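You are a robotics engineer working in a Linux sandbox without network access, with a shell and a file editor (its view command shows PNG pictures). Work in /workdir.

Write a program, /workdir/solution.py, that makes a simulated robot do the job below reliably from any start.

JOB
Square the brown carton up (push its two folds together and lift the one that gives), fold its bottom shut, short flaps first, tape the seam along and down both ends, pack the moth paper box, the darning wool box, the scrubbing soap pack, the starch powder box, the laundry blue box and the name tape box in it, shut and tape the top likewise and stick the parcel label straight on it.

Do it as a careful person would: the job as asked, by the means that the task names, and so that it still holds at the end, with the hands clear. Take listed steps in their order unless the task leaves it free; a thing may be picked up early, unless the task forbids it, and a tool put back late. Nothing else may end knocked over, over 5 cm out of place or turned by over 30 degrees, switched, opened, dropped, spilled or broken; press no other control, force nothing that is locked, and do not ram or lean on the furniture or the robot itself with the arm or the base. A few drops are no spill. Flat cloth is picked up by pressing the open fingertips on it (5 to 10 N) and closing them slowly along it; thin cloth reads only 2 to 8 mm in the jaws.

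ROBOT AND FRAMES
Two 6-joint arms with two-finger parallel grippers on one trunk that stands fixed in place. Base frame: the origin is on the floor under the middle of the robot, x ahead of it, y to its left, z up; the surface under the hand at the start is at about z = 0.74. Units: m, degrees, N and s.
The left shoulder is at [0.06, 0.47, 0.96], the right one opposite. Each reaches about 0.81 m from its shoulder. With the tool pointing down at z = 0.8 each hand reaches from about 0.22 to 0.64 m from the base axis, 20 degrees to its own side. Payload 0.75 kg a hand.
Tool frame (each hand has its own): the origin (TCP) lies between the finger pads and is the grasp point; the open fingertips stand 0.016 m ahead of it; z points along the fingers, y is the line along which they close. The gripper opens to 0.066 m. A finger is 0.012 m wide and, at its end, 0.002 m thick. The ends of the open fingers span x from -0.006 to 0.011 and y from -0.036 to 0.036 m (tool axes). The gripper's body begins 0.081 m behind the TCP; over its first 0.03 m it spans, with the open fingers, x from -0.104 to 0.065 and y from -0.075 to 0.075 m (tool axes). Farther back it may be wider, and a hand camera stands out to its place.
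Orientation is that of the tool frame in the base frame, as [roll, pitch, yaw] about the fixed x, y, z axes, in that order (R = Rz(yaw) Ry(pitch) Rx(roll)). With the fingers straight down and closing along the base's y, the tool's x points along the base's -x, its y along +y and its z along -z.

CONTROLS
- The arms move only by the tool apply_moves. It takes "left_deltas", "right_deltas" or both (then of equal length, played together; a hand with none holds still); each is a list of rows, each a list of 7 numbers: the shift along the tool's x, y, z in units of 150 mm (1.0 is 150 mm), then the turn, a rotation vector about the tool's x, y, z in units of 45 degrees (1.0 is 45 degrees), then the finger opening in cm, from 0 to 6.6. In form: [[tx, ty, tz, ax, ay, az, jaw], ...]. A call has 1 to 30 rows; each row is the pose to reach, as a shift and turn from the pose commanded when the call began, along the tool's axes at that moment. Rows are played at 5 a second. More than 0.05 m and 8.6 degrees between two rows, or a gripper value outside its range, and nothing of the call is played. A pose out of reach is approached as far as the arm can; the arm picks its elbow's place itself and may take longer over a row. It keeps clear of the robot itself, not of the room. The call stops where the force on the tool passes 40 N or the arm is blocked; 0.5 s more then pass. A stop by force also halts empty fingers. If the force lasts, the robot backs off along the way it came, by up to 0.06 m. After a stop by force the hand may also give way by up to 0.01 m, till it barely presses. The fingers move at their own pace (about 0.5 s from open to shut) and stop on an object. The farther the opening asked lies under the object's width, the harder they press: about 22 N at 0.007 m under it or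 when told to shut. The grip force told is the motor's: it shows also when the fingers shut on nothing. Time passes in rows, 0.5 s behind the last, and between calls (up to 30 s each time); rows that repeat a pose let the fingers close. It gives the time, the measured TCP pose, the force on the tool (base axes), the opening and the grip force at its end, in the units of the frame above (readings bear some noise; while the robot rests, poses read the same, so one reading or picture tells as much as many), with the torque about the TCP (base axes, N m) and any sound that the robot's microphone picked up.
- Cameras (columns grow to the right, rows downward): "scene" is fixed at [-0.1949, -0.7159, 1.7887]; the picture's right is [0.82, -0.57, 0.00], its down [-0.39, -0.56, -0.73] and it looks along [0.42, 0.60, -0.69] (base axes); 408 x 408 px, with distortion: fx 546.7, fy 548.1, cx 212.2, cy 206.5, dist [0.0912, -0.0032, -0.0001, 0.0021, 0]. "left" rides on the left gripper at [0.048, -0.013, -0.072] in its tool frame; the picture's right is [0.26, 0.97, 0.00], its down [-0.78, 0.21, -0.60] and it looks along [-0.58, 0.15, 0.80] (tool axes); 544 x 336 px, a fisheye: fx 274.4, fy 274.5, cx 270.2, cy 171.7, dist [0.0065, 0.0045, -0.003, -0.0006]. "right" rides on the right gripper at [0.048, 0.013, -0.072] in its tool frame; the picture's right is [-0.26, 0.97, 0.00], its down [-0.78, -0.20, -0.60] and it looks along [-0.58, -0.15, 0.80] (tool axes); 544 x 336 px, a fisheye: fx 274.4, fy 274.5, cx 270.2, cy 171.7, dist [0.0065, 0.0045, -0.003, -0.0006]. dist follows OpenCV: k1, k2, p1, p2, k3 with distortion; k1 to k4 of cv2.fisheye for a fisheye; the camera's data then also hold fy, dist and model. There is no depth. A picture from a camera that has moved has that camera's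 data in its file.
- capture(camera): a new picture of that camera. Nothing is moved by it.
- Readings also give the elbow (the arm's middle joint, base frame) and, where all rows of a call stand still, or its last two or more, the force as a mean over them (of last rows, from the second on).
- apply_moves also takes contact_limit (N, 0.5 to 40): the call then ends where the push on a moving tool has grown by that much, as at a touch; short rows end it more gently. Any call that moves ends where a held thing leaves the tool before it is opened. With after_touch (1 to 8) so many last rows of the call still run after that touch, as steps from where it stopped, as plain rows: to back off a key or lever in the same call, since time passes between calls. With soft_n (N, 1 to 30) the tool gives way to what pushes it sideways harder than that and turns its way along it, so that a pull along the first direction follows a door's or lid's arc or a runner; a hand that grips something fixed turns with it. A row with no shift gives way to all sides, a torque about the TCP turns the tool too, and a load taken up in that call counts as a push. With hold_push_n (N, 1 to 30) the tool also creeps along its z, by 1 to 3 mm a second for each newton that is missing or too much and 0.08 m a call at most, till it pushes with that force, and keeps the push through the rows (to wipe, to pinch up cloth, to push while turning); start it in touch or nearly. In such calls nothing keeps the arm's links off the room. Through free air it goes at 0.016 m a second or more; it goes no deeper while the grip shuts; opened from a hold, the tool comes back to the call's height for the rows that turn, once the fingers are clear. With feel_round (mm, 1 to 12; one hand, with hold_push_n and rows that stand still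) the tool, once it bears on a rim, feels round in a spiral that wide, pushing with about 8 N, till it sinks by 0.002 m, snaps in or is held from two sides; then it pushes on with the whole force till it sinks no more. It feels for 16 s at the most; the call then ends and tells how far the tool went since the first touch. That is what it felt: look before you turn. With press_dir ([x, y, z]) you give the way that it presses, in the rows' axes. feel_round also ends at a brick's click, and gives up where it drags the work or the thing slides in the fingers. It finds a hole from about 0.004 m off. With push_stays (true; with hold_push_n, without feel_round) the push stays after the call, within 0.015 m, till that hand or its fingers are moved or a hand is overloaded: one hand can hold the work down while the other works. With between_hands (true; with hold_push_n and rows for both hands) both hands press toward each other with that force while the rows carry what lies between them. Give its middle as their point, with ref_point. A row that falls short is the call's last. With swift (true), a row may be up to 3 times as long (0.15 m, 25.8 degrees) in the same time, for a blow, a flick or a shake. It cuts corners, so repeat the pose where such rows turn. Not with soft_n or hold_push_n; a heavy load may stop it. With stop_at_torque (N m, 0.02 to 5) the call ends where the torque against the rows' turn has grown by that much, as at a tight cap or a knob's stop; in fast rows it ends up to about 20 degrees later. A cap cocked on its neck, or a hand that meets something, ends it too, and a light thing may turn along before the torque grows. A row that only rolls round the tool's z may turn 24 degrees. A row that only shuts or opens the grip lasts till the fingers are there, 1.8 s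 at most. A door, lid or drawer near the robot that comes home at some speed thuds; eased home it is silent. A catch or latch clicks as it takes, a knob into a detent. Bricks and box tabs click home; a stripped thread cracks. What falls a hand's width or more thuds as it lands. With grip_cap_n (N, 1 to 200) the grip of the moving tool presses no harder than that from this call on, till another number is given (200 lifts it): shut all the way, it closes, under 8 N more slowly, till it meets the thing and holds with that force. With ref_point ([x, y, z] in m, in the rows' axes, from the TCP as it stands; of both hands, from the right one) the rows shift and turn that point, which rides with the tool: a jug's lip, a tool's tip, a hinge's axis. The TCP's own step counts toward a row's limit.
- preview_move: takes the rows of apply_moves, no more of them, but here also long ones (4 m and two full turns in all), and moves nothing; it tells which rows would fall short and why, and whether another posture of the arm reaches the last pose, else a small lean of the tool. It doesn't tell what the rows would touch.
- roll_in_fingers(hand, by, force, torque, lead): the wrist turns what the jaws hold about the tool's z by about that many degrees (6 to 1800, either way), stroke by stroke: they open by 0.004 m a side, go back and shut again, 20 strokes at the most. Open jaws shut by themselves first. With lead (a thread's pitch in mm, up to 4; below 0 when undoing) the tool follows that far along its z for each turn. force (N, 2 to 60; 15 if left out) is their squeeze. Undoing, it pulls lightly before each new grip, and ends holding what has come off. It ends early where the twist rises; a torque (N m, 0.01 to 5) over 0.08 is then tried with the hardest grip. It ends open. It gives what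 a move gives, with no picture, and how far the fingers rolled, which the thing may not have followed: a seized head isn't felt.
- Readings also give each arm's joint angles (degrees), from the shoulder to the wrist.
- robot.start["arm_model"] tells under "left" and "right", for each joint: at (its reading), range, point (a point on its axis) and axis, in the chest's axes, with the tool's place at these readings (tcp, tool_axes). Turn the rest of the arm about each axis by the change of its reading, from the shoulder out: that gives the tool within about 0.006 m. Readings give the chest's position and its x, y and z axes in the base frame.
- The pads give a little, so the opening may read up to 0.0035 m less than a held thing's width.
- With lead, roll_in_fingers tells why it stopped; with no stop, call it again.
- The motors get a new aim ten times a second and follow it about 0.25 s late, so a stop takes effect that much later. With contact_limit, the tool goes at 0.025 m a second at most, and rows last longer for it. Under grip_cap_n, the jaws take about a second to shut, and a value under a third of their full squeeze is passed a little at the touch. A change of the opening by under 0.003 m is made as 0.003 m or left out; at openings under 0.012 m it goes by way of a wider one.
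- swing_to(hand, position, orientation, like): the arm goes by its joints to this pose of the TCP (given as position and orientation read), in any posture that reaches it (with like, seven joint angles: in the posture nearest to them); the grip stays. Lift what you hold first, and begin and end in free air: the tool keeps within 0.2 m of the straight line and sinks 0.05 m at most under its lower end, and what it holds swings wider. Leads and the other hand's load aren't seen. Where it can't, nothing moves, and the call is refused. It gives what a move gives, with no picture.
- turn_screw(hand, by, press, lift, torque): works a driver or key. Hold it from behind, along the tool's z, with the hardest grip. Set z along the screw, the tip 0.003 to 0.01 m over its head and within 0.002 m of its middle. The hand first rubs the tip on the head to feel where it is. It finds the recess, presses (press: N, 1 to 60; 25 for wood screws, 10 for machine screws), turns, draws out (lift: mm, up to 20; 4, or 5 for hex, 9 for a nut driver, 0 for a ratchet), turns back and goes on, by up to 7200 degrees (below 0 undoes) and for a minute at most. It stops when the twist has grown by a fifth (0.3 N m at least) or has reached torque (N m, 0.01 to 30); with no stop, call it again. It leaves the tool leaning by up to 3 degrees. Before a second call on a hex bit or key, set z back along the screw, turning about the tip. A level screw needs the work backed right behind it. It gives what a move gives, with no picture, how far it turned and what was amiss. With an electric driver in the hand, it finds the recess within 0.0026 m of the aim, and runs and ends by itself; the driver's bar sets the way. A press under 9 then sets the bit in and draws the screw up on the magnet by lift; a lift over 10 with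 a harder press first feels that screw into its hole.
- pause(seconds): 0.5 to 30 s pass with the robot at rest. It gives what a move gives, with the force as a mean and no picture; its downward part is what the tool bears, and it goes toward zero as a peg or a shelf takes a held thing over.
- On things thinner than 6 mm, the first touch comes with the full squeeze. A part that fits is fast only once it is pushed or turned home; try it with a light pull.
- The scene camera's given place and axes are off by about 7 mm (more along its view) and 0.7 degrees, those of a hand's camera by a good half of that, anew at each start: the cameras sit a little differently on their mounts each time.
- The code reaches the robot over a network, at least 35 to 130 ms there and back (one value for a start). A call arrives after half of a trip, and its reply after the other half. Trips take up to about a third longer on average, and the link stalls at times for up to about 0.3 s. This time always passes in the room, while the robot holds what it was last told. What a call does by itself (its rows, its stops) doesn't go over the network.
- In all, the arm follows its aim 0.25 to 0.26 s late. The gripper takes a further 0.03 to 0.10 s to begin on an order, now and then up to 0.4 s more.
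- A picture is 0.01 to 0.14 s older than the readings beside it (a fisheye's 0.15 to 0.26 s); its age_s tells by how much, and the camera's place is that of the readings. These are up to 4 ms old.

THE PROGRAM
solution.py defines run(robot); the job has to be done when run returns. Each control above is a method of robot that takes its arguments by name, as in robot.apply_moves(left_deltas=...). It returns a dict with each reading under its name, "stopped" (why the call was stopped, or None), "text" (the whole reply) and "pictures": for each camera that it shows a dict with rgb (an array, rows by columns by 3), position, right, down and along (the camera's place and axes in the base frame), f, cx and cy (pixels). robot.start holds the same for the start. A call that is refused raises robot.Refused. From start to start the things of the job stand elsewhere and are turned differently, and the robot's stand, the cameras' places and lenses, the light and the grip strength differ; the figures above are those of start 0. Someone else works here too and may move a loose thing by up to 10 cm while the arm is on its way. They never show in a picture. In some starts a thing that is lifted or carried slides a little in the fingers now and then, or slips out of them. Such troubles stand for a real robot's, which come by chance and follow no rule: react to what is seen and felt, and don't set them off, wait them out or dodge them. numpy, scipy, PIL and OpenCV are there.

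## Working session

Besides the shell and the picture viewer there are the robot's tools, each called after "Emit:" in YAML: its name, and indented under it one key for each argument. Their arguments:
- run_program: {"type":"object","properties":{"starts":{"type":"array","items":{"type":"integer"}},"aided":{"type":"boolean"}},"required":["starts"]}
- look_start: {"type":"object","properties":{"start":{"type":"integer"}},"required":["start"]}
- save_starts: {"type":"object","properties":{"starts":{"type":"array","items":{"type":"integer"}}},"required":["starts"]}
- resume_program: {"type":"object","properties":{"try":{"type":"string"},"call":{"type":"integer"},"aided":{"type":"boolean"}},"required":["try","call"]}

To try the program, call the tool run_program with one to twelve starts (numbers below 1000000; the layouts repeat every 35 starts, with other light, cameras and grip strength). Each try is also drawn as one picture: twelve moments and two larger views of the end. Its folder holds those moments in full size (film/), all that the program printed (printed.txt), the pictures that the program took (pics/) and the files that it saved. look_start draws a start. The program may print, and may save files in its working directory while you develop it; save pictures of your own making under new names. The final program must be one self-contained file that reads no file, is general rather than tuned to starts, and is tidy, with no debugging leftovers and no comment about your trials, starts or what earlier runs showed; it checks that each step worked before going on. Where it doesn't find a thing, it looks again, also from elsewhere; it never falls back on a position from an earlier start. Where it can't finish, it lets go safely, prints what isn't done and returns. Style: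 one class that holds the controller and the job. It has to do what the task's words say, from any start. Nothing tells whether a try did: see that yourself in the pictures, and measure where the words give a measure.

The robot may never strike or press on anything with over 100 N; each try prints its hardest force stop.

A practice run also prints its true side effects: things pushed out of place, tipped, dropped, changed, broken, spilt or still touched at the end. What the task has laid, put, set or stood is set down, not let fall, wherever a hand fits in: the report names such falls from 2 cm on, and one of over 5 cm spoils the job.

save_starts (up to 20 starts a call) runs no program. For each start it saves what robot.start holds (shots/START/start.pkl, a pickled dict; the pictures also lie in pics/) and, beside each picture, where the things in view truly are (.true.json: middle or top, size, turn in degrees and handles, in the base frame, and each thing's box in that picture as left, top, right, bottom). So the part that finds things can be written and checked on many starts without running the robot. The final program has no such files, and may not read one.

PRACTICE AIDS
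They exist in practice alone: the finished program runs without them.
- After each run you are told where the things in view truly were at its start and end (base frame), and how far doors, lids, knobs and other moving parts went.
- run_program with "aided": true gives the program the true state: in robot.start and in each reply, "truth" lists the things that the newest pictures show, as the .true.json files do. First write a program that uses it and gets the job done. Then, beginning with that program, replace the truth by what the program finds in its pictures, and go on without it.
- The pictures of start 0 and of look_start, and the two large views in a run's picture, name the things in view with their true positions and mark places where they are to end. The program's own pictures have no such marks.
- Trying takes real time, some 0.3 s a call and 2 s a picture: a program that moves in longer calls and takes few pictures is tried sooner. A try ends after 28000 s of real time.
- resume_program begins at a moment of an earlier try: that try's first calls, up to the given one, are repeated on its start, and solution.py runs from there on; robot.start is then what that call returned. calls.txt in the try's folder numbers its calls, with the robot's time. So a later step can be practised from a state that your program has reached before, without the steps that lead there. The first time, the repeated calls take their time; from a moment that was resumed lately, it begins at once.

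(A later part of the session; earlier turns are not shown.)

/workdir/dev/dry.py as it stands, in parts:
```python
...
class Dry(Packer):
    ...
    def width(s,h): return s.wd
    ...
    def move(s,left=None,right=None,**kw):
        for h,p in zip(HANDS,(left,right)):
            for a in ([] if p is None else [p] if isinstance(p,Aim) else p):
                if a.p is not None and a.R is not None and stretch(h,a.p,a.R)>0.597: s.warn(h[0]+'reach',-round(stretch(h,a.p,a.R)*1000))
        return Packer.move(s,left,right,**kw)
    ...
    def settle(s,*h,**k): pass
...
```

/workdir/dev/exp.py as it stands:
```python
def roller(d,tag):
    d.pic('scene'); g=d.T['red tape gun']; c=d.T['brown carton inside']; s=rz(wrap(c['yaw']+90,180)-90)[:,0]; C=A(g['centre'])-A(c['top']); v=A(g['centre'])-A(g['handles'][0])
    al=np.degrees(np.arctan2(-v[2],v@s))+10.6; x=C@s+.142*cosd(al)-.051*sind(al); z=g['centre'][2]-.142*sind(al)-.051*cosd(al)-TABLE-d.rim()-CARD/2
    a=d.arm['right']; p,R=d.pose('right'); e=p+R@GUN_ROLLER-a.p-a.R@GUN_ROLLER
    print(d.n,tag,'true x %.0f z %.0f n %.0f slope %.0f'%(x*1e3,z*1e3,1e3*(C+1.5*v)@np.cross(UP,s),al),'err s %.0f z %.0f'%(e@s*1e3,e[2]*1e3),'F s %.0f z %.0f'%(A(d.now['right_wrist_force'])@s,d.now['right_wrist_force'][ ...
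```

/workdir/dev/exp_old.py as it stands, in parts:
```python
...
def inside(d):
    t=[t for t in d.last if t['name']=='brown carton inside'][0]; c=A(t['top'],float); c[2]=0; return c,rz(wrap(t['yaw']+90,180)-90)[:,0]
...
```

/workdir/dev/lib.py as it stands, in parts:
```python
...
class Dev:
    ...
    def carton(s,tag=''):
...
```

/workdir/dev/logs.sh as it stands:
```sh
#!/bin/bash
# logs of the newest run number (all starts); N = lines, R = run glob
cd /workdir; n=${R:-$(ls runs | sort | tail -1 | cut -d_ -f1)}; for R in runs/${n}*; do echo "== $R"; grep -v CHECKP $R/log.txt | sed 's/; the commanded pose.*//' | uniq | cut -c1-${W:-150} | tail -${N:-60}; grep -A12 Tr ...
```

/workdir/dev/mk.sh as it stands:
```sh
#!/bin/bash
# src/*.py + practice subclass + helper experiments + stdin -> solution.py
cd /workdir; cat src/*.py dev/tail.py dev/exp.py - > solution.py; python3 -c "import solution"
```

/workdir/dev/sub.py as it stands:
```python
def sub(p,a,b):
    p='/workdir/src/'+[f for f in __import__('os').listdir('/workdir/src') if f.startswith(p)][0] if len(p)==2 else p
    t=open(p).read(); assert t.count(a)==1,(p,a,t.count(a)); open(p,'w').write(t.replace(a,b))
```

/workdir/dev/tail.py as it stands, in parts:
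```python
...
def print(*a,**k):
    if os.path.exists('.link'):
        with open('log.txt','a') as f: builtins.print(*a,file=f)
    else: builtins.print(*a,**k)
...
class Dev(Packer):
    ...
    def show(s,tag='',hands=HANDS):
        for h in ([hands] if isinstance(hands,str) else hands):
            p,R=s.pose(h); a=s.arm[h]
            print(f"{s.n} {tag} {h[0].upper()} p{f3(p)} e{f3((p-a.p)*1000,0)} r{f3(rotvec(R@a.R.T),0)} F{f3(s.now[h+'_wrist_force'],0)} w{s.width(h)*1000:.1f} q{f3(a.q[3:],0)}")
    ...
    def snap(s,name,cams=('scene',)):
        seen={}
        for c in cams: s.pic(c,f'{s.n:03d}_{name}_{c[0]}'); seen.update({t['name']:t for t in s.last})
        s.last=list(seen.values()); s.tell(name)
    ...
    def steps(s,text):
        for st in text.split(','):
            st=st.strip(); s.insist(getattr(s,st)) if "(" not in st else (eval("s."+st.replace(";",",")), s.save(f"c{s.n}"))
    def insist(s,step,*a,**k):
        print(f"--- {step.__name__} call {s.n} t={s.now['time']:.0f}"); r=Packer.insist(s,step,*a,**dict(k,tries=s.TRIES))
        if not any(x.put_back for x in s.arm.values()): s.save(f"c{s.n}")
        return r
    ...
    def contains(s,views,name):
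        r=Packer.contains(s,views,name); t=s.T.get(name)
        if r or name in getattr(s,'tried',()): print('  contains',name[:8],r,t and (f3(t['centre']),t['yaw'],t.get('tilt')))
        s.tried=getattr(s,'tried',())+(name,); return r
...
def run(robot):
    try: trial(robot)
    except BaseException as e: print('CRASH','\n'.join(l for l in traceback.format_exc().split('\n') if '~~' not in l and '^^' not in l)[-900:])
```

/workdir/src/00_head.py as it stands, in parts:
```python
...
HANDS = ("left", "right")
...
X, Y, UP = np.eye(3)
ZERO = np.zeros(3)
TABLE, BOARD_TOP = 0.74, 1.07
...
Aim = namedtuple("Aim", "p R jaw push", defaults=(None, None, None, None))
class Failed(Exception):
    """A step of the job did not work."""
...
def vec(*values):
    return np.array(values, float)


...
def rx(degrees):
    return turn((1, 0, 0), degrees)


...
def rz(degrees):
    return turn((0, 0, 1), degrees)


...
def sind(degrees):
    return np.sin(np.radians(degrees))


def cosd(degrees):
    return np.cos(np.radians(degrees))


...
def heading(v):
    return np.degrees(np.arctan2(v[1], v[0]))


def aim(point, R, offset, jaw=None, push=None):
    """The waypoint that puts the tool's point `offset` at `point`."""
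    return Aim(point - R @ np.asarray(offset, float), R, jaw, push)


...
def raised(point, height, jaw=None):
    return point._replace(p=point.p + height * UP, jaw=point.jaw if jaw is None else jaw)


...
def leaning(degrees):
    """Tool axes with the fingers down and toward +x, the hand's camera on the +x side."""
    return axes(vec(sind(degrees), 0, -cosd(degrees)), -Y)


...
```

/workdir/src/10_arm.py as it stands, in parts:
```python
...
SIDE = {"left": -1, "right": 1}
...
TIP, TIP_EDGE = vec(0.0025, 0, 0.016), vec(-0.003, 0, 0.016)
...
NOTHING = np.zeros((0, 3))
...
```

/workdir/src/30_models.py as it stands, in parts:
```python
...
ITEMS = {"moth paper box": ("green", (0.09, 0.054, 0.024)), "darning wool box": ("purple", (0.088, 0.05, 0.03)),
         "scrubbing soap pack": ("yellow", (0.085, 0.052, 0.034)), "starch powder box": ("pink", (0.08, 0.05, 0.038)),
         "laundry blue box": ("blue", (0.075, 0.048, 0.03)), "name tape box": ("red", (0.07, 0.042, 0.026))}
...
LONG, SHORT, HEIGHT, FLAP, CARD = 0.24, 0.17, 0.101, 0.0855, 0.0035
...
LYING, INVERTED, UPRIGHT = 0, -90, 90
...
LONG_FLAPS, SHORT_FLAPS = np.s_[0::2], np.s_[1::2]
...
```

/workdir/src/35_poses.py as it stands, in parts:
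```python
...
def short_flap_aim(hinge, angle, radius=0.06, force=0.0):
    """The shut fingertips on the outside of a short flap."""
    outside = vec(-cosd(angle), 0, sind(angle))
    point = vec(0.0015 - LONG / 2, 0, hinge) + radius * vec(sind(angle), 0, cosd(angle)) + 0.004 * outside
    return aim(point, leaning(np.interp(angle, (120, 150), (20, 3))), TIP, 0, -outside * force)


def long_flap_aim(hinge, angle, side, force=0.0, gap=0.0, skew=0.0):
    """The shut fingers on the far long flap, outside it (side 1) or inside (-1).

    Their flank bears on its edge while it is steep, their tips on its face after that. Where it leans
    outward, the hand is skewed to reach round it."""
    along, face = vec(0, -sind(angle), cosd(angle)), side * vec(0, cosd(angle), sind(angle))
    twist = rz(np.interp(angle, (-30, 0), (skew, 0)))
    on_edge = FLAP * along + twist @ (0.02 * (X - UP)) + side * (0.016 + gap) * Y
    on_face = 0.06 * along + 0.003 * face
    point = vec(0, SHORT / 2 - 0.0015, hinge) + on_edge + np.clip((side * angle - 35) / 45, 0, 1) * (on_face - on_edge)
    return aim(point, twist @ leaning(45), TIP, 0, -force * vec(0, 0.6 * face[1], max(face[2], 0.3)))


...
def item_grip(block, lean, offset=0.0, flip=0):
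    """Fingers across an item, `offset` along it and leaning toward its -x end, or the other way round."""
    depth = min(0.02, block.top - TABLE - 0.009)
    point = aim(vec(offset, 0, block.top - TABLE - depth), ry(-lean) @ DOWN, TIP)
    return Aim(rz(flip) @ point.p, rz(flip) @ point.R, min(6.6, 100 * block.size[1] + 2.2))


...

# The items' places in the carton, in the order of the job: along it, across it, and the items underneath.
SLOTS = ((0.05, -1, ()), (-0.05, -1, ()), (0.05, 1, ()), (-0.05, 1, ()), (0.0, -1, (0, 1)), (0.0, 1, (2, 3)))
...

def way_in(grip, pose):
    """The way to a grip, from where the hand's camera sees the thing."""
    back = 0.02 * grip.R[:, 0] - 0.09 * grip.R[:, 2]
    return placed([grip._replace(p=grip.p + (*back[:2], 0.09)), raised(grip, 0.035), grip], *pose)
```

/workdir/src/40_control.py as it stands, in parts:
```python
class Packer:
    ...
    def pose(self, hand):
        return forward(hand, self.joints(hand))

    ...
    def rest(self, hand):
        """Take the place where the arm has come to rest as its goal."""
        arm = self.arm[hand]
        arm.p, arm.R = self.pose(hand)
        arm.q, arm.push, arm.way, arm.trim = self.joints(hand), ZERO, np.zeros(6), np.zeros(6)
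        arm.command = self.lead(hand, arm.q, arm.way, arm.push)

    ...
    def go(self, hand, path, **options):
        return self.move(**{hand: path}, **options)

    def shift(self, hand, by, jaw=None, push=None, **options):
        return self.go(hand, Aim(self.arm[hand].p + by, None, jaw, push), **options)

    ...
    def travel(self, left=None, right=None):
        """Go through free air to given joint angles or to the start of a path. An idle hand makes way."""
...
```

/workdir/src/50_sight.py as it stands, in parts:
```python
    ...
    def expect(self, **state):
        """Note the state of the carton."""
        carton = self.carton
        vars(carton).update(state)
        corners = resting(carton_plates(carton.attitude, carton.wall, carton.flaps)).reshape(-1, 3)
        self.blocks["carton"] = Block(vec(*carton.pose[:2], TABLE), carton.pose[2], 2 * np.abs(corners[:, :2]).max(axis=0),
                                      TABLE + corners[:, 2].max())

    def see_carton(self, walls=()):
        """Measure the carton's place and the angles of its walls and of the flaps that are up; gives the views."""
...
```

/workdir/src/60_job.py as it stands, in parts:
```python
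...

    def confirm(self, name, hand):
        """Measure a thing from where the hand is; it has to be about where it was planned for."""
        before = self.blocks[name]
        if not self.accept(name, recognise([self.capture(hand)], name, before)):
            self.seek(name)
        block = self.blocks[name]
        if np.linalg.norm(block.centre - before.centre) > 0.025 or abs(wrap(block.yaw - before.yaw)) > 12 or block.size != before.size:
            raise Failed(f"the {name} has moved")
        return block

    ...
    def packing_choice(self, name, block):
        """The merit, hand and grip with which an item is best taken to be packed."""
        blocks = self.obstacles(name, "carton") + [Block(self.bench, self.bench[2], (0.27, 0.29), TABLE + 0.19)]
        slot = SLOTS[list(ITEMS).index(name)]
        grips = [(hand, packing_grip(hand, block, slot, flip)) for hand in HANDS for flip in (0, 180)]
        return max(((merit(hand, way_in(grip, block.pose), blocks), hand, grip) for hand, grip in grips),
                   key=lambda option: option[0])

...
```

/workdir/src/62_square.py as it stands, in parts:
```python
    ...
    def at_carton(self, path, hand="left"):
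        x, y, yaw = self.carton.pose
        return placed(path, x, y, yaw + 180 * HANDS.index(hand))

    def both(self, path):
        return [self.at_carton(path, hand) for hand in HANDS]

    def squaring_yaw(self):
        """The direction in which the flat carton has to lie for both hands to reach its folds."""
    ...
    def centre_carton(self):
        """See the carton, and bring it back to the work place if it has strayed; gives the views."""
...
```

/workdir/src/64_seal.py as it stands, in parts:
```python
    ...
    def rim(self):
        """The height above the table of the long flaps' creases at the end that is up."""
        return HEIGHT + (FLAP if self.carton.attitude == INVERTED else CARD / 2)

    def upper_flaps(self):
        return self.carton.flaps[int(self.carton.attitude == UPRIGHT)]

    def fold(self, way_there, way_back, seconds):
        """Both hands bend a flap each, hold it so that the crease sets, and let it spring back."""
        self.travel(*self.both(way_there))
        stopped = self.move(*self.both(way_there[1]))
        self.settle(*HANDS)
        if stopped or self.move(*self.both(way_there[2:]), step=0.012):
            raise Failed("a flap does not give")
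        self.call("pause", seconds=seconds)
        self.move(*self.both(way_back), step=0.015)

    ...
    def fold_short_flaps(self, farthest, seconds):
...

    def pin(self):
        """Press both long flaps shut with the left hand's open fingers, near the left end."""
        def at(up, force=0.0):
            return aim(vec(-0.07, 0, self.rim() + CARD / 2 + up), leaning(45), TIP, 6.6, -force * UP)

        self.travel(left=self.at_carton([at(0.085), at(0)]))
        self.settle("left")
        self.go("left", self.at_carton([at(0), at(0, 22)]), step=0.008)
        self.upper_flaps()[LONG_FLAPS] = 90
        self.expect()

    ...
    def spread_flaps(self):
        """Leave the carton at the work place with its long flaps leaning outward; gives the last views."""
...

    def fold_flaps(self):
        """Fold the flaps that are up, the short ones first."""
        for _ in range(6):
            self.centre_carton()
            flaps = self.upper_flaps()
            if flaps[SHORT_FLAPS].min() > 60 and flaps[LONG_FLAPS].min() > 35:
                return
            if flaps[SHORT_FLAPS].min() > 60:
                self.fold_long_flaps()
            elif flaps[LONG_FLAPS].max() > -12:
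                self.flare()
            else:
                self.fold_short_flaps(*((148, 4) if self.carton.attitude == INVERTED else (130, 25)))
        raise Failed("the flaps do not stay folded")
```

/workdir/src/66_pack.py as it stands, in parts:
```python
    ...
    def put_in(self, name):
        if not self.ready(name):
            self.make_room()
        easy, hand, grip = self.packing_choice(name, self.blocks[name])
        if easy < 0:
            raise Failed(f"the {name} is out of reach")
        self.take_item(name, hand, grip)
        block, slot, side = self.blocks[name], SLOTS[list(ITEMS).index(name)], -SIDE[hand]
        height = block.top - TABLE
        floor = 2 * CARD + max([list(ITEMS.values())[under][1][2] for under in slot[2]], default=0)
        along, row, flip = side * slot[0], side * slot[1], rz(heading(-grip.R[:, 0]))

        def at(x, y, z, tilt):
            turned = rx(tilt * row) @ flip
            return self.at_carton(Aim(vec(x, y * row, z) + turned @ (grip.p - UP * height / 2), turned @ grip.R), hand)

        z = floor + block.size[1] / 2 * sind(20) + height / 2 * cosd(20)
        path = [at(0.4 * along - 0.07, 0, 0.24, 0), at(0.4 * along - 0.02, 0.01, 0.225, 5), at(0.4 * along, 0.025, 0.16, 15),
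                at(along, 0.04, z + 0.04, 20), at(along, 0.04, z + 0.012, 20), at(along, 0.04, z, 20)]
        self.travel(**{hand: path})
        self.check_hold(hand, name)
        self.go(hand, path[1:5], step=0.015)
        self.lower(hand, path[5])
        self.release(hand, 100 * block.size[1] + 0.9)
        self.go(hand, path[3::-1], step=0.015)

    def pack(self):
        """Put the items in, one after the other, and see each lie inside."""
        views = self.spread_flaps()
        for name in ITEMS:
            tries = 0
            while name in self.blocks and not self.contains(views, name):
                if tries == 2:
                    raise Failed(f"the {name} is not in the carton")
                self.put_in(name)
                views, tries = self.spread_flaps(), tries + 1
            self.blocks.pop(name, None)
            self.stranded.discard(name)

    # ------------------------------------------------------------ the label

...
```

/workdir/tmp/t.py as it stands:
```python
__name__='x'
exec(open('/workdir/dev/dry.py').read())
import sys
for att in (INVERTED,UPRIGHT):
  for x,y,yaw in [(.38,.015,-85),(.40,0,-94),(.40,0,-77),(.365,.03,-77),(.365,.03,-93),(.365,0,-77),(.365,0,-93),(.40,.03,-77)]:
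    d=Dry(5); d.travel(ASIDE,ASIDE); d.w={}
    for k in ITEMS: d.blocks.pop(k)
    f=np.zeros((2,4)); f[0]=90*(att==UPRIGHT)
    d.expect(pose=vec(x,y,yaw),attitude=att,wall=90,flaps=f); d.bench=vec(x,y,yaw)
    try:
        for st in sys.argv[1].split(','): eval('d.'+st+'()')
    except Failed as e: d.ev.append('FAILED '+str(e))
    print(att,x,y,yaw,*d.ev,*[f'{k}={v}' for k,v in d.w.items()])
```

View /workdir/tmp/m.png

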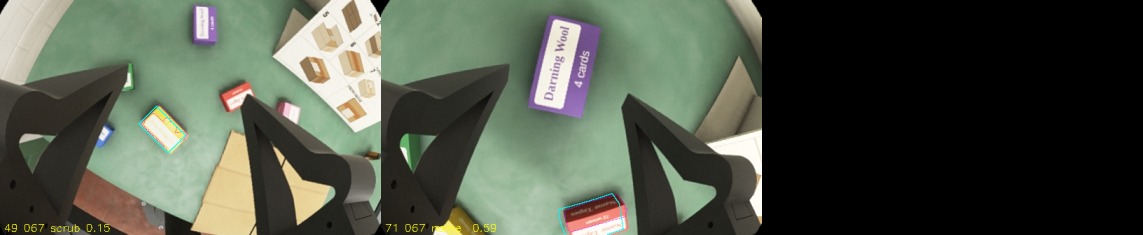

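```bash
cd /workdir; cat > tmp/e.py <<'E'
exec(open('dev/sub.py').read())
t=open('src/66_pack.py').read()
i=t.index("    def pack(self)"); j=t.index("    # ------------------------------------------------------------ the label")
t=t[:i]+'''    def pack(self):
        """Put the items in, one after the other, and see each lie inside."""
        views = self.spread_flaps()
        for name in [name for name in ITEMS if name in self.blocks]:
            tries = 0
            while not self.contains(views, name):
                if tries == 7:
                    raise Failed(f"the {name} is not in the carton")
                self.attempt(self.put_in, name)
                views, tries = self.spread_flaps(), tries + 1
            del self.blocks[name]
            self.stranded.discard(name)

'''+t[j:]
open('src/66_pack.py','w').write(t)
t=open('src/60_job.py').read()
i=t.index("    def insist("); j=t.index("    def confirm(")
t=t[:i]+'''    def attempt(self, step, *arguments):
        """Do a step; after a mishap clear the hands. Tells whether it worked."""
        try:
            step(*arguments)
            return True
        except Failed as trouble:
            print(f"Mishap: {trouble}.")
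            if step != self.let_go:
                self.insist(self.let_go)
            return False

    def insist(self, step, *arguments, tries=5):
        if not any(self.attempt(step, *arguments) for _ in range(tries - 1)):
            step(*arguments)

    def let_go(self):
        """Stop pressing, lift the hands and put back what they hold."""
        for hand, arm in self.arm.items():
            self.rest(hand)
            if arm.p[2] < TABLE + 0.25:
                self.shift(hand, 0.08 * UP - 0.03 * arm.R[:, 2] * (1, 1, 0), step=0.015)
        for hand, arm in self.arm.items():
            if arm.put_back and self.width(hand) > 0.012:
                arm.put_back()
            arm.held, arm.load, arm.put_back = NOTHING, None, None

'''+t[j:]
open('src/60_job.py','w').write(t)
sub('dev/tail.py',"if not any(x.put_back for x in s.arm.values()): s.save","if step!=s.let_go and not any(x.put_back for x in s.arm.values()): s.save")
sub('dev/tail.py',"    TRIES=2","    TRIES=3")
E
python3 tmp/e.py && dev/mk.sh <<'E'
def trial(robot):
    d=Dev(robot,'079_start5/c479'); d.LIMIT=800
    d.steps("pack")
    d.snap('packed',('scene','left','right'))
    d.steps("fold_flaps,tape,stick_label,return_gun,finish")
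E
ls runs/079_start5/*.state
```

```text
runs/079_start5/c409.state
runs/079_start5/c436.state
runs/079_start5/c458.state
runs/079_start5/c479.state
```

Emit:
resume_program:
  try: "079_start5"
  call: 479
  aided: true

```text
start 5: the program ran to its end; ended at 1542 s after 158 calls; force stops 2, the hardest at 44 N; side effects: post carton back top is still touched; post carton front top is still touched; picture: runs/080_start5/film.png
truly, at the start (base frame, m): brown carton middle [0.403, 0.074, 0.742], turned -79.0 degrees; moth paper box middle [0.477, 0.498, 0.752], turned 127.0 degrees; brown carton inside top [0.359, 0.066, 0.828], turned -79.0 degrees; darning wool box middle [0.687, 0.393, 0.755], turned 31.0 degrees; scrubbing soap pack middle [0.443, 0.347, 0.757], turned 75.0 degrees; starch powder box middle [0.604, 0.106, 0.759], turned -163.0 degrees; laundry blue box middle [0.366, 0.48, 0.755], turned -98.0 degrees; name tape box middle [0.585, 0.244, 0.753], turned 147.0 degrees; parcel label middle [0.446, -0.499, 0.815], turned -71.0 degrees; brown carton front bottom flap middle [0.311, 0.057, 0.742], turned to 0.0 degrees (shut 90.0, open 0.0); brown carton left bottom flap middle [0.308, 0.092, 0.749], turned to 0.0 degrees (shut 90.0, open 0.0); brown carton back bottom flap middle [0.342, -0.11, 0.752], turned to 0.0 degrees (shut 90.0, open 0.0); brown carton left wall middle [0.396, 0.109, 0.749], turned to 2.0 degrees (shut 90.0, open 0.0); brown carton back wall middle [0.434, -0.093, 0.752], turned to 178.0 degrees (shut 90.0, open 0.0); brown carton left top flap middle [0.485, 0.125, 0.749], turned to 0.0 degrees (shut 90.0, open 0.0); brown carton front top flap middle [0.495, 0.092, 0.742], turned to 0.0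 degrees (shut 90.0, open 0.0)
truly, at the end (base frame, m): brown carton middle [0.299, 0.029, 0.792], turned 100.0 degrees; moth paper box middle [0.345, -0.011, 0.759], turned -82.0 degrees; darning wool box middle [0.331, 0.079, 0.763], turned -79.0 degrees; scrubbing soap pack middle [0.433, -0.002, 0.764], turned -80.0 degrees; starch powder box middle [0.415, 0.101, 0.766], turned 94.0 degrees; laundry blue box middle [0.34, 0.036, 0.789], turned 99.0 degrees; name tape box middle [0.421, 0.049, 0.797], turned 101.0 degrees; parcel label middle [0.446, -0.499, 0.815], turned -71.0 degrees; brown carton back top flap middle [0.462, 0.058, 0.886], turned to 10.5 degrees (shut 90.0, open 0.0); brown carton front top flap middle [0.306, 0.03, 0.886], turned to 10.2 degrees (shut 90.0, open 0.0); brown carton back wall middle [0.47, 0.06, 0.792], turned to 90.2 degrees (shut 90.0, open 0.0); brown carton right top flap middle [0.37, 0.123, 0.848], turned to 77.7 degrees (shut 90.0, open 0.0); brown carton left top flap middle [0.398, -0.034, 0.847], turned to 79.5 degrees (shut 90.0, open 0.0); brown carton back bottom flap middle [0.427, 0.052, 0.742], turned to 90.0 degrees (shut 90.0, open 0.0); brown carton front bottom flap middle [0.341, 0.036, 0.742], turned to 90.0 degrees (shut 90.0, open 0.0); brown carton right wall middle [0.363, 0.164, 0.792], turned to 89.8 degrees (shut 90.0, open 0.0)
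truly, parts that move: brown carton front bottom flap turns from 90 (shut) to 0 (open) degrees: 0 at the start, 0 to 90.2 on the way, 90 at the end; brown carton left bottom flap turns from 90 (shut) to 0 (open) degrees: 0 at the start, 0 to 90 on the way, 89.7 at the end; brown carton back bottom flap turns from 90 (shut) to 0 (open) degrees: 0 at the start, 0 to 90.2 on the way, 90 at the end; brown carton left wall turns from 90 (shut) to 0 (open) degrees: 2 at the start, 2 to 89.8 on the way, 89.8 at the end; brown carton back wall turns from 90 (shut) to 0 (open) degrees: 178 at the start, 90.2 to 178 on the way, 90.2 at the end; brown carton left top flap turns from 90 (shut) to 0 (open) degrees: 0 at the start, 0 to 131.3 on the way, 79.5 at the end; brown carton front top flap turns from 90 (shut) to 0 (open) degrees: 0 at the start, -25.6 to 12.7 on the way, 10.2 at the end; brown carton right top flap turns from 90 (shut) to 0 (open) degrees: 0 at the start, 0 to 127.9 on the way, 77.7 at the end
```

```bash
cd /workdir; N=80 dev/logs.sh | cut -c1-130
```

```text
== runs/080_start5
--- pack call 479 t=1162
  carton 487 [0.378 0.017] -87 wall 89 [-25 2 -24 -1] views 2
   T  C[0.289 0.015 0.792] yaw93.0 tilt90 bato=-27 bawa=91 frto=-24 in[0.375 0.020 0.748] y93 ribo=90 riwa=89
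  contains starch p True ('[0.413 0.075 0.766]', 89.0, 0)
  put_in laundry blue box 487
  see 490 laundry  ok [0.370 0.479] 82 err [4 -1] -0 
Mishap: the laundry blue box was not gripped.
--- let_go call 496 t=1202
  carton 501 [0.376 0.017] -86 wall 90 [-27 1 -25 0] views 2
   T  C[0.289 0.015 0.792] yaw93.0 tilt90 bato=-27 frto=-24 in[0.375 0.020 0.748] y93 lebo=90 lewa=89 riwa=89
  contains laundry  False ('[0.429 0.529 0.755]', -100.0, 0)
  put_in laundry blue box 501
  see 504 laundry  ok [0.432 0.528] 80 err [3 -1] -0 
Mishap: the laundry blue box has moved.
--- let_go call 504 t=1218
  carton 509 [0.377 0.017] -87 wall 90 [-26 1 -24 -0] views 2
   T  C[0.289 0.015 0.792] yaw93.0 tilt90 bato=-27 frto=-24 in[0.375 0.020 0.748] y93 lebo=90 lewa=89 riwa=89
  contains laundry  False ('[0.429 0.529 0.755]', -100.0, 0)
  put_in laundry blue box 509
  see 512 laundry  ok [0.432 0.527] 80 err [3 -2] -0 
  carton 531 [0.376 0.017] -86 wall 90 [-27 0 -24 0] views 2
   T  C[0.289 0.015 0.792] yaw93.0 tilt90 bato=-27 frto=-24 in[0.375 0.020 0.748] y93 lebo=90 lewa=89 riwa=89
  contains laundry  True ('[0.332 0.020 0.789]', 94.0, 5)
  put_in name tape box 531
  see 534 name tap ok [0.591 0.238] -33 err [6 -6] 0 
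  carton 552 [0.377 0.018] -86 wall 90 [-26 0 -25 0] views 2
   T  C[0.289 0.015 0.792] yaw93.0 tilt90 bato=-27 frto=-24 in[0.375 0.020 0.748] y93 lebo=90 lewa=89 riwa=89
  contains name tap True ('[0.415 0.025 0.797]', 95.0, 5)
   T packed C[0.289 0.015 0.792] yaw93.0 tilt90 bato=-27 frto=-24 in[0.375 0.020 0.748] y93 lebo=90 lewa=89 riwa=89
--- fold_flaps call 555 t=1321
  carton 559 [0.377 0.017] -86 wall 90 [-26 0 -25 0] views 2
   T  C[0.289 0.015 0.792] yaw93.0 tilt90 bato=-27 frto=-24 in[0.375 0.020 0.748] y93 lebo=90 lewa=89 riwa=89
  carton 572 [0.382 0.018] -86 wall 90 [-21 85 -30 85] views 2
   T  C[0.289 0.015 0.792] yaw93.0 tilt90 bato=-27 bawa=91 frto=-24 in[0.375 0.020 0.748] y93 leto=80 lewa=89 rito=78 riwa=89
  >> 578 stopped in row 17 (right hand): the force on the tool passed its limit at 44 N (the readings are from after the stop)
Mishap: a hand ran into something.
--- let_go call 578 t=1397
  carton 588 [0.392 0.052] -77 wall 90 [1 85 -16 85] views 2
   T  C[0.305 0.036 0.792] yaw103.0 tilt90 bawa=90 in[0.389 0.056 0.748] y103 leto=80 ribo=90 rito=77 riwa=90
  carton 604 [0.381 0.018] -86 wall 90 [0 85 2 85] views 2
   T  C[0.292 0.013 0.792] yaw94.0 tilt90 in[0.379 0.019 0.748] y94 lebo=90 leto=80 lewa=90 rito=77 riwa=90
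  >> 610 stopped in row 14 (left hand): the arm was blocked (hand on something outside)
Mishap: a flap does not give.
--- let_go call 610 t=1473
  carton 616 [0.391 0.041] -74 wall 91 [2 85 2 85] views 2
   T  C[0.305 0.022 0.792] yaw105.0 tilt90 bawa=90 frto=3 in[0.388 0.045 0.748] y105 leto=80 lewa=90 rito=77 riwa=90
  carton 631 [0.381 0.015] -86 wall 91 [2 85 2 85] views 2
   T  C[0.292 0.011 0.792] yaw94.0 tilt90 frto=3 in[0.379 0.017 0.748] y94 lebo=90 leto=80 lewa=90 rito=77 riwa=90
  >> 637 stopped in row 13 (right hand): the force on the tool passed its limit at 40 N (the readings are from after the stop)
CRASH long_flaps()
  File "solution.py", line 1568, in fold_long_flaps
    self.fold([raised(at(start, gap=0.018), 0.06), at(start, gap=0.018),
               *(at(angle, 6 * (angle > start)) for angle in np.linspace(start, 90, 11))],
              [*map(at, range(80, 29, -10)), raised(at(30), 0.06)], 15)
  File "solution.py", line 1535, in fold
    if stopped or self.move(*self.both(way_there[2:]), step=0.012):
  File "solution.py", line 841, in move
    return self.play(tracks, **options)
  File "solution.py", line 1879, in play
    q0={h:nearest(h,s.arm[h].q,*s.pose(h)) for h in tracks}; st=Packer.play(s,tracks,**kw)
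  File "solution.py", line 803, in play
    return self.resume({hand: track[max(done, 1):] for hand, track in tracks.items()}, stopped, options)
  File "solution.py", line 817, in resume
    raise Failed("a hand ran into something")
<run_path>.Failed: a hand ran into something
```

```bash
cd /workdir; ls runs/080_start5/*.state; dev/mk.sh <<'E'
def trial(robot):
    import time
    d=Dev(robot,'080_start5/c552')
    d.see_carton()
    c=d.call
    for n in (1,2,4,8):
        def call(name,**k):
            if name=='pause':
                for _ in range(n-1): c(name,**k)
                d.snap('held'); d.show()
            return c(name,**k)
        d.call=call
        d.fold_short_flaps(132,30); d.upper_flaps()[SHORT_FLAPS]=72
        d.snap('rest%d'%n); print(d.now['time'])
    c('pause',seconds=30); d.snap('later')
E
```

```text
runs/080_start5/c527.state
runs/080_start5/c548.state
runs/080_start5/c552.state
```

Emit:
resume_program:
  try: "080_start5"
  call: 552
  aided: true

```text
start 5: the program ran to its end; ended at 1875 s after 58 calls; force stops 0; side effects: none; picture: runs/081_start5/film.png
truly, at the start (base frame, m): brown carton middle [0.403, 0.074, 0.742], turned -79.0 degrees; moth paper box middle [0.477, 0.498, 0.752], turned 127.0 degrees; brown carton inside top [0.359, 0.066, 0.828], turned -79.0 degrees; darning wool box middle [0.687, 0.393, 0.755], turned 31.0 degrees; scrubbing soap pack middle [0.443, 0.347, 0.757], turned 75.0 degrees; starch powder box middle [0.604, 0.106, 0.759], turned -163.0 degrees; laundry blue box middle [0.366, 0.48, 0.755], turned -98.0 degrees; name tape box middle [0.585, 0.244, 0.753], turned 147.0 degrees; parcel label middle [0.446, -0.499, 0.815], turned -71.0 degrees; brown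 carton front bottom flap middle [0.311, 0.057, 0.742], turned to 0.0 degrees (shut 90.0, open 0.0); brown carton left bottom flap middle [0.308, 0.092, 0.749], turned to 0.0 degrees (shut 90.0, open 0.0); brown carton back bottom flap middle [0.342, -0.11, 0.752], turned to 0.0 degrees (shut 90.0, open 0.0); brown carton left wall middle [0.396, 0.109, 0.749], turned to 2.0 degrees (shut 90.0, open 0.0); brown carton back wall middle [0.434, -0.093, 0.752], turned to 178.0 degrees (shut 90.0, open 0.0); brown carton left top flap middle [0.485, 0.125, 0.749], turned to 0.0 degrees (shut 90.0, open 0.0); brown carton front top flap middle [0.495, 0.092, 0.742], turned to 0.0 degrees (shut 90.0, open 0.0)
truly, at the end (base frame, m): brown carton middle [0.289, 0.015, 0.792], turned 93.0 degrees; moth paper box middle [0.333, -0.028, 0.759], turned -87.0 degrees; brown carton inside top [0.375, 0.02, 0.748], turned 93.0 degrees; darning wool box middle [0.328, 0.063, 0.763], turned -84.0 degrees; scrubbing soap pack middle [0.421, -0.027, 0.764], turned -84.0 degrees; starch powder box middle [0.413, 0.08, 0.766], turned 89.0 degrees; laundry blue box middle [0.332, 0.017, 0.789], turned 94.0 degrees; name tape box middle [0.416, 0.019, 0.796], turned 98.0 degrees; parcel label middle [0.446, -0.499, 0.815], turned -71.0 degrees; brown carton right top flap middle [0.371, 0.1, 0.848], turned to 77.6 degrees (shut 90.0, open 0.0); brown carton left top flap middle [0.38, -0.058, 0.847], turned to 79.7 degrees (shut 90.0, open 0.0); brown carton back top flap middle [0.481, 0.028, 0.882], turned to -26.4 degrees (shut 90.0, open 0.0); brown carton front top flap middle [0.271, 0.014, 0.882], turned to -24.1 degrees (shut 90.0, open 0.0); brown carton right wall middle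 [0.368, 0.143, 0.792], turned to 89.4 degrees (shut 90.0, open 0.0); brown carton left wall middle [0.383, -0.101, 0.792], turned to 89.4 degrees (shut 90.0, open 0.0); brown carton back wall middle [0.462, 0.027, 0.792], turned to 90.6 degrees (shut 90.0, open 0.0)
truly, parts that move: brown carton front bottom flap turns from 90 (shut) to 0 (open) degrees: 0 at the start, 0 to 90.2 on the way, 90 at the end; brown carton left bottom flap turns from 90 (shut) to 0 (open) degrees: 0 at the start, 0 to 89.9 on the way, 89.7 at the end; brown carton back bottom flap turns from 90 (shut) to 0 (open) degrees: 0 at the start, 0 to 90.2 on the way, 90 at the end; brown carton left wall turns from 90 (shut) to 0 (open) degrees: 2 at the start, 2 to 89.4 on the way, 89.4 at the end; brown carton back wall turns from 90 (shut) to 0 (open) degrees: 178 at the start, 90.6 to 178 on the way, 90.6 at the end; brown carton left top flap turns from 90 (shut) to 0 (open) degrees: 0 at the start, 0 to 131.4 on the way, 79.7 at the end; brown carton front top flap turns from 90 (shut) to 0 (open) degrees: 0 at the start, -24.3 to 0 on the way, -24.1 at the end; brown carton right top flap turns from 90 (shut) to 0 (open) degrees: 0 at the start, 0 to 128.1 on the way, 77.6 at the end
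```

```bash
cd /workdir; N=80 dev/logs.sh | cut -c1-150
```

```text
== runs/081_start5
  carton 556 [0.377 0.017] -86 wall 90 [-26 0 -25 0] views 2
   T  C[0.289 0.015 0.792] yaw93.0 tilt90 bato=-27 frto=-24 in[0.375 0.020 0.748] y93 lebo=90 lewa=89 riwa=89
   T held C[0.289 0.015 0.792] yaw93.0 tilt90 babo=90 in[0.375 0.020 0.748] y93 lebo=90 leto=131 lewa=89 ribo=90 rito=128 riwa=89
564  L p[0.375 0.091 0.821] e[3 -4 4] r[-0 -0 -0] F[-1 0 4] w0.0 q[12 45 133]
564  R p[0.384 -0.059 0.817] e[2 1 0] r[0 -0 -0] F[-2 0 4] w0.0 q[12 51 128]
   T rest1 C[0.289 0.015 0.792] yaw93.0 tilt90 bato=-27 bawa=91 frto=-24 in[0.375 0.020 0.748] y93 leto=80 lewa=89 rito=78 riwa=89
1379.5
   T held C[0.289 0.015 0.792] yaw93.0 tilt90 babo=90 in[0.375 0.020 0.748] y93 lebo=90 leto=131 lewa=89 ribo=90 rito=128 riwa=89
575  L p[0.373 0.090 0.820] e[1 -4 3] r[-0 -1 -0] F[-0 -3 6] w0.0 q[12 45 133]
575  R p[0.384 -0.060 0.818] e[2 0 1] r[-0 -1 -0] F[-1 1 2] w0.0 q[12 51 128]
   T rest2 C[0.289 0.015 0.792] yaw93.0 tilt90 bato=-27 bawa=91 frto=-24 in[0.375 0.020 0.748] y93 leto=80 lewa=89 rito=78 riwa=89
1452.9
   T held C[0.289 0.015 0.792] yaw93.0 tilt90 babo=90 in[0.375 0.020 0.748] y93 lebo=90 leto=131 lewa=89 ribo=90 rito=128 riwa=89
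588  L p[0.373 0.089 0.819] e[1 -6 2] r[0 -0 0] F[0 -3 4] w0.0 q[12 45 133]
588  R p[0.384 -0.058 0.816] e[2 2 -1] r[-0 -0 0] F[0 2 2] w0.0 q[12 51 128]
   T rest4 C[0.289 0.015 0.792] yaw93.0 tilt90 bato=-26 bawa=91 frto=-24 in[0.375 0.020 0.748] y93 leto=80 lewa=89 rito=78 riwa=89
1587.5
   T held C[0.289 0.015 0.792] yaw93.0 tilt90 babo=90 in[0.375 0.020 0.748] y93 lebo=90 leto=131 lewa=89 ribo=90 rito=128 riwa=89
605  L p[0.374 0.090 0.820] e[2 -5 3] r[-0 -0 0] F[0 -4 5] w0.0 q[12 45 133]
605  R p[0.383 -0.058 0.816] e[2 2 -1] r[-0 -0 -0] F[-1 3 3] w0.0 q[12 51 128]
   T rest8 C[0.289 0.015 0.792] yaw93.0 tilt90 bato=-26 bawa=91 frto=-24 in[0.375 0.020 0.748] y93 leto=80 lewa=89 rito=78 riwa=89
1844.6
   T later C[0.289 0.015 0.792] yaw93.0 tilt90 bato=-26 bawa=91 frto=-24 in[0.375 0.020 0.748] y93 leto=80 lewa=89 rito=78 riwa=89
```

```bash
cd /workdir
cat > tmp/e.py <<'E'
exec(open('dev/sub.py').read())
sub('35','''def long_flap_aim(''','''def holding_aim(hinge, angle, force=0.0):
    """The same beside the seam, with the hand beyond the carton's end, where a long flap can pass it."""
    point = short_flap_aim(hinge, angle, 0.045, force)
    return aim(point.p + point.R @ TIP + 0.035 * Y, leaning(55), TIP, 0, point.push)


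def long_flap_aim(''')
t=open('src/35_poses.py').read()
i=t.index("# The items' places"); j=t.index("def way_in")
t=t[:i]+'''# The items' places in the carton, in the order of the job: along it, across it, and the height of what lies below.
# The flat ones lie at the left end, so that the short flap there can be bent far down.
SLOTS = dict(zip(ITEMS, ((-0.05, -0.04, 0), (0.05, -0.04, 0), (0.05, 0.04, 0),
                         (0.053, -0.043, 0.03), (0.053, 0.043, 0.034), (-0.05, 0.04, 0))))


def packing_grip(hand, name, block, flip):
    """The grip that keeps a hand clear of the carton's ends and of the items in it."""
    along = -SIDE[hand] * SLOTS[name][0]
    if along > 0 and name == list(ITEMS)[-1]:
        grip = item_grip(block, 4, -0.01, flip)
        return grip._replace(R=grip.R @ rz(180))
    return item_grip(block, 15 + 140 * along, -0.4 * along, flip)


'''+t[j:]
open('src/35_poses.py','w').write(t)
sub('60','''        slot = SLOTS[list(ITEMS).index(name)]
        grips = [(hand, packing_grip(hand, block, slot, flip))''','''        grips = [(hand, packing_grip(hand, name, block, flip))''')
t=open('src/66_pack.py').read()
i=t.index("        block, slot, side = "); j=t.index("        self.travel(**{hand: path})")
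t=t[:i]+'''        block, (along, across, below) = self.blocks[name], SLOTS[name] * vec(-SIDE[hand], -SIDE[hand], 1)
        height, flip = block.top - TABLE, rz(heading(grip.R[:, 2]))

        def at(x, share, z, tilt):
            turned = rx(np.copysign(tilt, across)) @ flip
            return self.at_carton(Aim(vec(x, share * across, z) + turned @ (grip.p - UP * height / 2), turned @ grip.R), hand)

        z = 2 * CARD + below + block.size[1] / 2 * sind(20) + height / 2 * cosd(20)
        path = [at(0.4 * along - 0.07, 0, 0.24, 0), at(0.4 * along - 0.02, 0.25, 0.225, 5), at(0.6 * along, 0.6, 0.16, 15),
                at(along, 1, z + 0.04 + 0.03 * (not below), 20), at(along, 1, z + 0.012, 20), at(along, 1, z, 20)]
'''+t[j:]
open('src/66_pack.py','w').write(t)
t=open('src/64_seal.py').read()
i=t.index("    def fold(self"); j=t.index("    def pin(self)")
t=t[:i]+'''    def flap(self, hand, long):
        """Which of the flaps that are up a hand works on."""
        left = hand == "left"
        return 2 * (left != (self.carton.attitude == UPRIGHT)) if long else 1 + 2 * left

    def bend(self, long, ways, goals, seconds):
        """Bend a flap with each hand that has a goal, hold it so that the crease sets, and let it spring back."""
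        flaps = self.upper_flaps()
        ways = {hand: self.at_carton(ways(flaps[self.flap(hand, long)], goal), hand) for hand, goal in goals.items()}
        self.travel(**{hand: there for hand, (there, _) in ways.items()})
        stopped = self.move(**{hand: there[1] for hand, (there, _) in ways.items()})
        self.settle(*ways)
        if stopped or self.move(**{hand: there[2:] for hand, (there, _) in ways.items()}, step=0.012):
            raise Failed("a flap does not give")
        self.call("pause", seconds=seconds)
        self.move(**{hand: back for hand, (_, back) in ways.items()}, step=0.015)
        for hand, goal in goals.items():
            flaps[self.flap(hand, long)] = 0.635 * (goal - 6) if goal > 0 else 0.47 * goal
        self.expect()

    def flare(self):
        """Bend the long flaps outward, so that the hand fits in between them."""
        def at(angle, force=0.0, gap=0.0):
            return long_flap_aim(self.rim(), angle, -1, force, gap)

        def ways(start, goal):
            return ([raised(at(start, gap=0.015), 0.06), at(start, gap=0.015),
                     *(at(angle, 6 * (angle != start)) for angle in np.linspace(start, goal, 7))],
                    [*map(at, np.linspace(goal + 10, -10, 6)), raised(at(-10), 0.06)])

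        self.bend(True, ways, dict.fromkeys(HANDS, -56), 1)

    def fold_short_flaps(self):
        """In the packed carton the flaps go only as far down as the items let them."""
        def at(angle, radius=0.06, force=0.0):
            return short_flap_aim(self.rim() - CARD, angle, radius, force)

        def ways(start, goal):
            return ([raised(at(start - 25, 0.07), 0.06), at(start - 25, 0.07),
                     *(at(angle, force=4.5 * (angle > start)) for angle in np.linspace(start, goal, 11))],
                    [*map(at, np.linspace(goal - 15, 0.5 * goal, 5)), at(20, 0.13)])

        self.bend(False, ways, dict(zip(HANDS, (142, 104) if self.carton.attitude == UPRIGHT else (148, 148))), 22)

    def fold_long_flaps(self, hands=HANDS):
        def at(angle, force=0.0, gap=0.0):
            return long_flap_aim(self.rim(), angle, 1, force, gap, -52 - self.carton.pose[2])

        def ways(start, goal):
            return ([raised(at(start, gap=0.018), 0.06), at(start, gap=0.018),
                     *(at(angle, 6 * (angle > start)) for angle in np.linspace(start, goal, 11))],
                    [*map(at, range(80, 29, -10)), raised(at(30), 0.06)])

        self.bend(True, ways, dict.fromkeys(hands, 90), 12)
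        self.upper_flaps()[SHORT_FLAPS] = 88

    def fold_over(self):
        """The right hand holds its short flap down, and the left one folds a long flap over it."""
        start = self.upper_flaps()[self.flap("right", False)]
        path = [holding_aim(self.rim() - CARD, angle, 4 * (angle > start)) for angle in (start - 25, start, 80, 96)]
        path = self.at_carton([raised(path[0], 0.06), *path], "right")
        self.travel(right=path)
        self.go("right", path[1])
        self.settle("right")
        self.go("right", path[2:], step=0.008)
        self.fold_long_flaps(["left"])
        self.go("right", [Aim(path[-1].p - 0.09 * path[-1].R[:, 2], push=ZERO), raised(path[0], 0.03)])

'''+t[j:]
i=t.index("    def fold_flaps")
t=t[:i]+'''    def fold_flaps(self):
        """Fold the flaps that are up, the short ones first."""
        for _ in range(7):
            self.centre_carton()
            short, long = self.upper_flaps()[SHORT_FLAPS], self.upper_flaps()[LONG_FLAPS]
            if short.min() < 40:
                self.flare() if long.max() > -12 else self.fold_short_flaps()
            elif long.min() > 35:
                return
            elif self.carton.attitude == UPRIGHT and long.max() < 35:
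                self.fold_over()
            else:
                self.fold_long_flaps()
        raise Failed("the flaps do not stay folded")
'''
open('src/64_seal.py','w').write(t)
sub('62','''    def both(self, path):
        return [self.at_carton(path, hand) for hand in HANDS]

''','')
E
python3 tmp/e.py && python3 tmp/t.py fold_flaps | sed 's/fold_long_flaps.bend:.-other=-2//g'; python3 dev/dry.py make_room,square,invert,fold_flaps,tape,set_upright,pack,fold_flaps,tape,stick_label,return_gun,finish 5 33 16 2
```

```text
-90 0.38 0.015 -85  
-90 0.4 0 -94 flare/bend:lreach=-608  
-90 0.4 0 -77  
-90 0.365 0.03 -77  
-90 0.365 0.03 -93  
-90 0.365 0 -77  
-90 0.365 0 -93  
-90 0.4 0.03 -77  
90 0.38 0.015 -85  
90 0.4 0 -94  
90 0.4 0 -77  
90 0.365 0.03 -77  
90 0.365 0.03 -93  
90 0.365 0 -77  
90 0.365 0 -93  
90 0.4 0.03 -77  
5 11s tapR staL tapR tapR motL darL scrL staL lauL namL tapR tapR L0/20/1 tapR fold_long_flaps/bend:l-other=-2 fold_long_flaps/bend:r-other=-2 stick_label/take_label:r-feeder=-23
Mishap: the darning wool box is out of reach.
Mishap: the darning wool box is out of reach.
Mishap: the darning wool box is out of reach.
Mishap: the darning wool box is out of reach.
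Mishap: the darning wool box is out of reach.
Mishap: the darning wool box is out of reach.
Mishap: the darning wool box is out of reach.
33 8s tapR scrL staL NOTREADY-dar NOTREADY-dar tapR tapR motL NOTREADY-dar NOTREADY-dar NOTREADY-dar NOTREADY-dar NOTREADY-dar NOTREADY-dar NOTREADY-dar FAILED the darning wool box is not in the carton fold_long_flaps/bend:l-other=-2 fold_long_flaps/bend:r-other=-2
16 10s tapR tapR tapR motL darL scrL staL lauL namL tapR tapR L-15/20/-1 tapR fold_long_flaps/bend:l-other=-2 fold_long_flaps/bend:r-other=-2 stick_label/take_label:r-feeder=-33
2 10s tapR darL motL staL RAKE-nam-l43-74 scrL tapR tapR motL darL scrL staL lauL namL tapR tapR L0/20/1 tapR fold_long_flaps/bend:l-other=-2 fold_long_flaps/bend:r-other=-2 stick_label/take_label:r-feeder=-23
```

```bash
cd /workdir; dev/mk.sh <<'E'
def trial(robot):
    d=Dev(robot); d.LIMIT=950; d.run()
E
```

```text
(no output)
```

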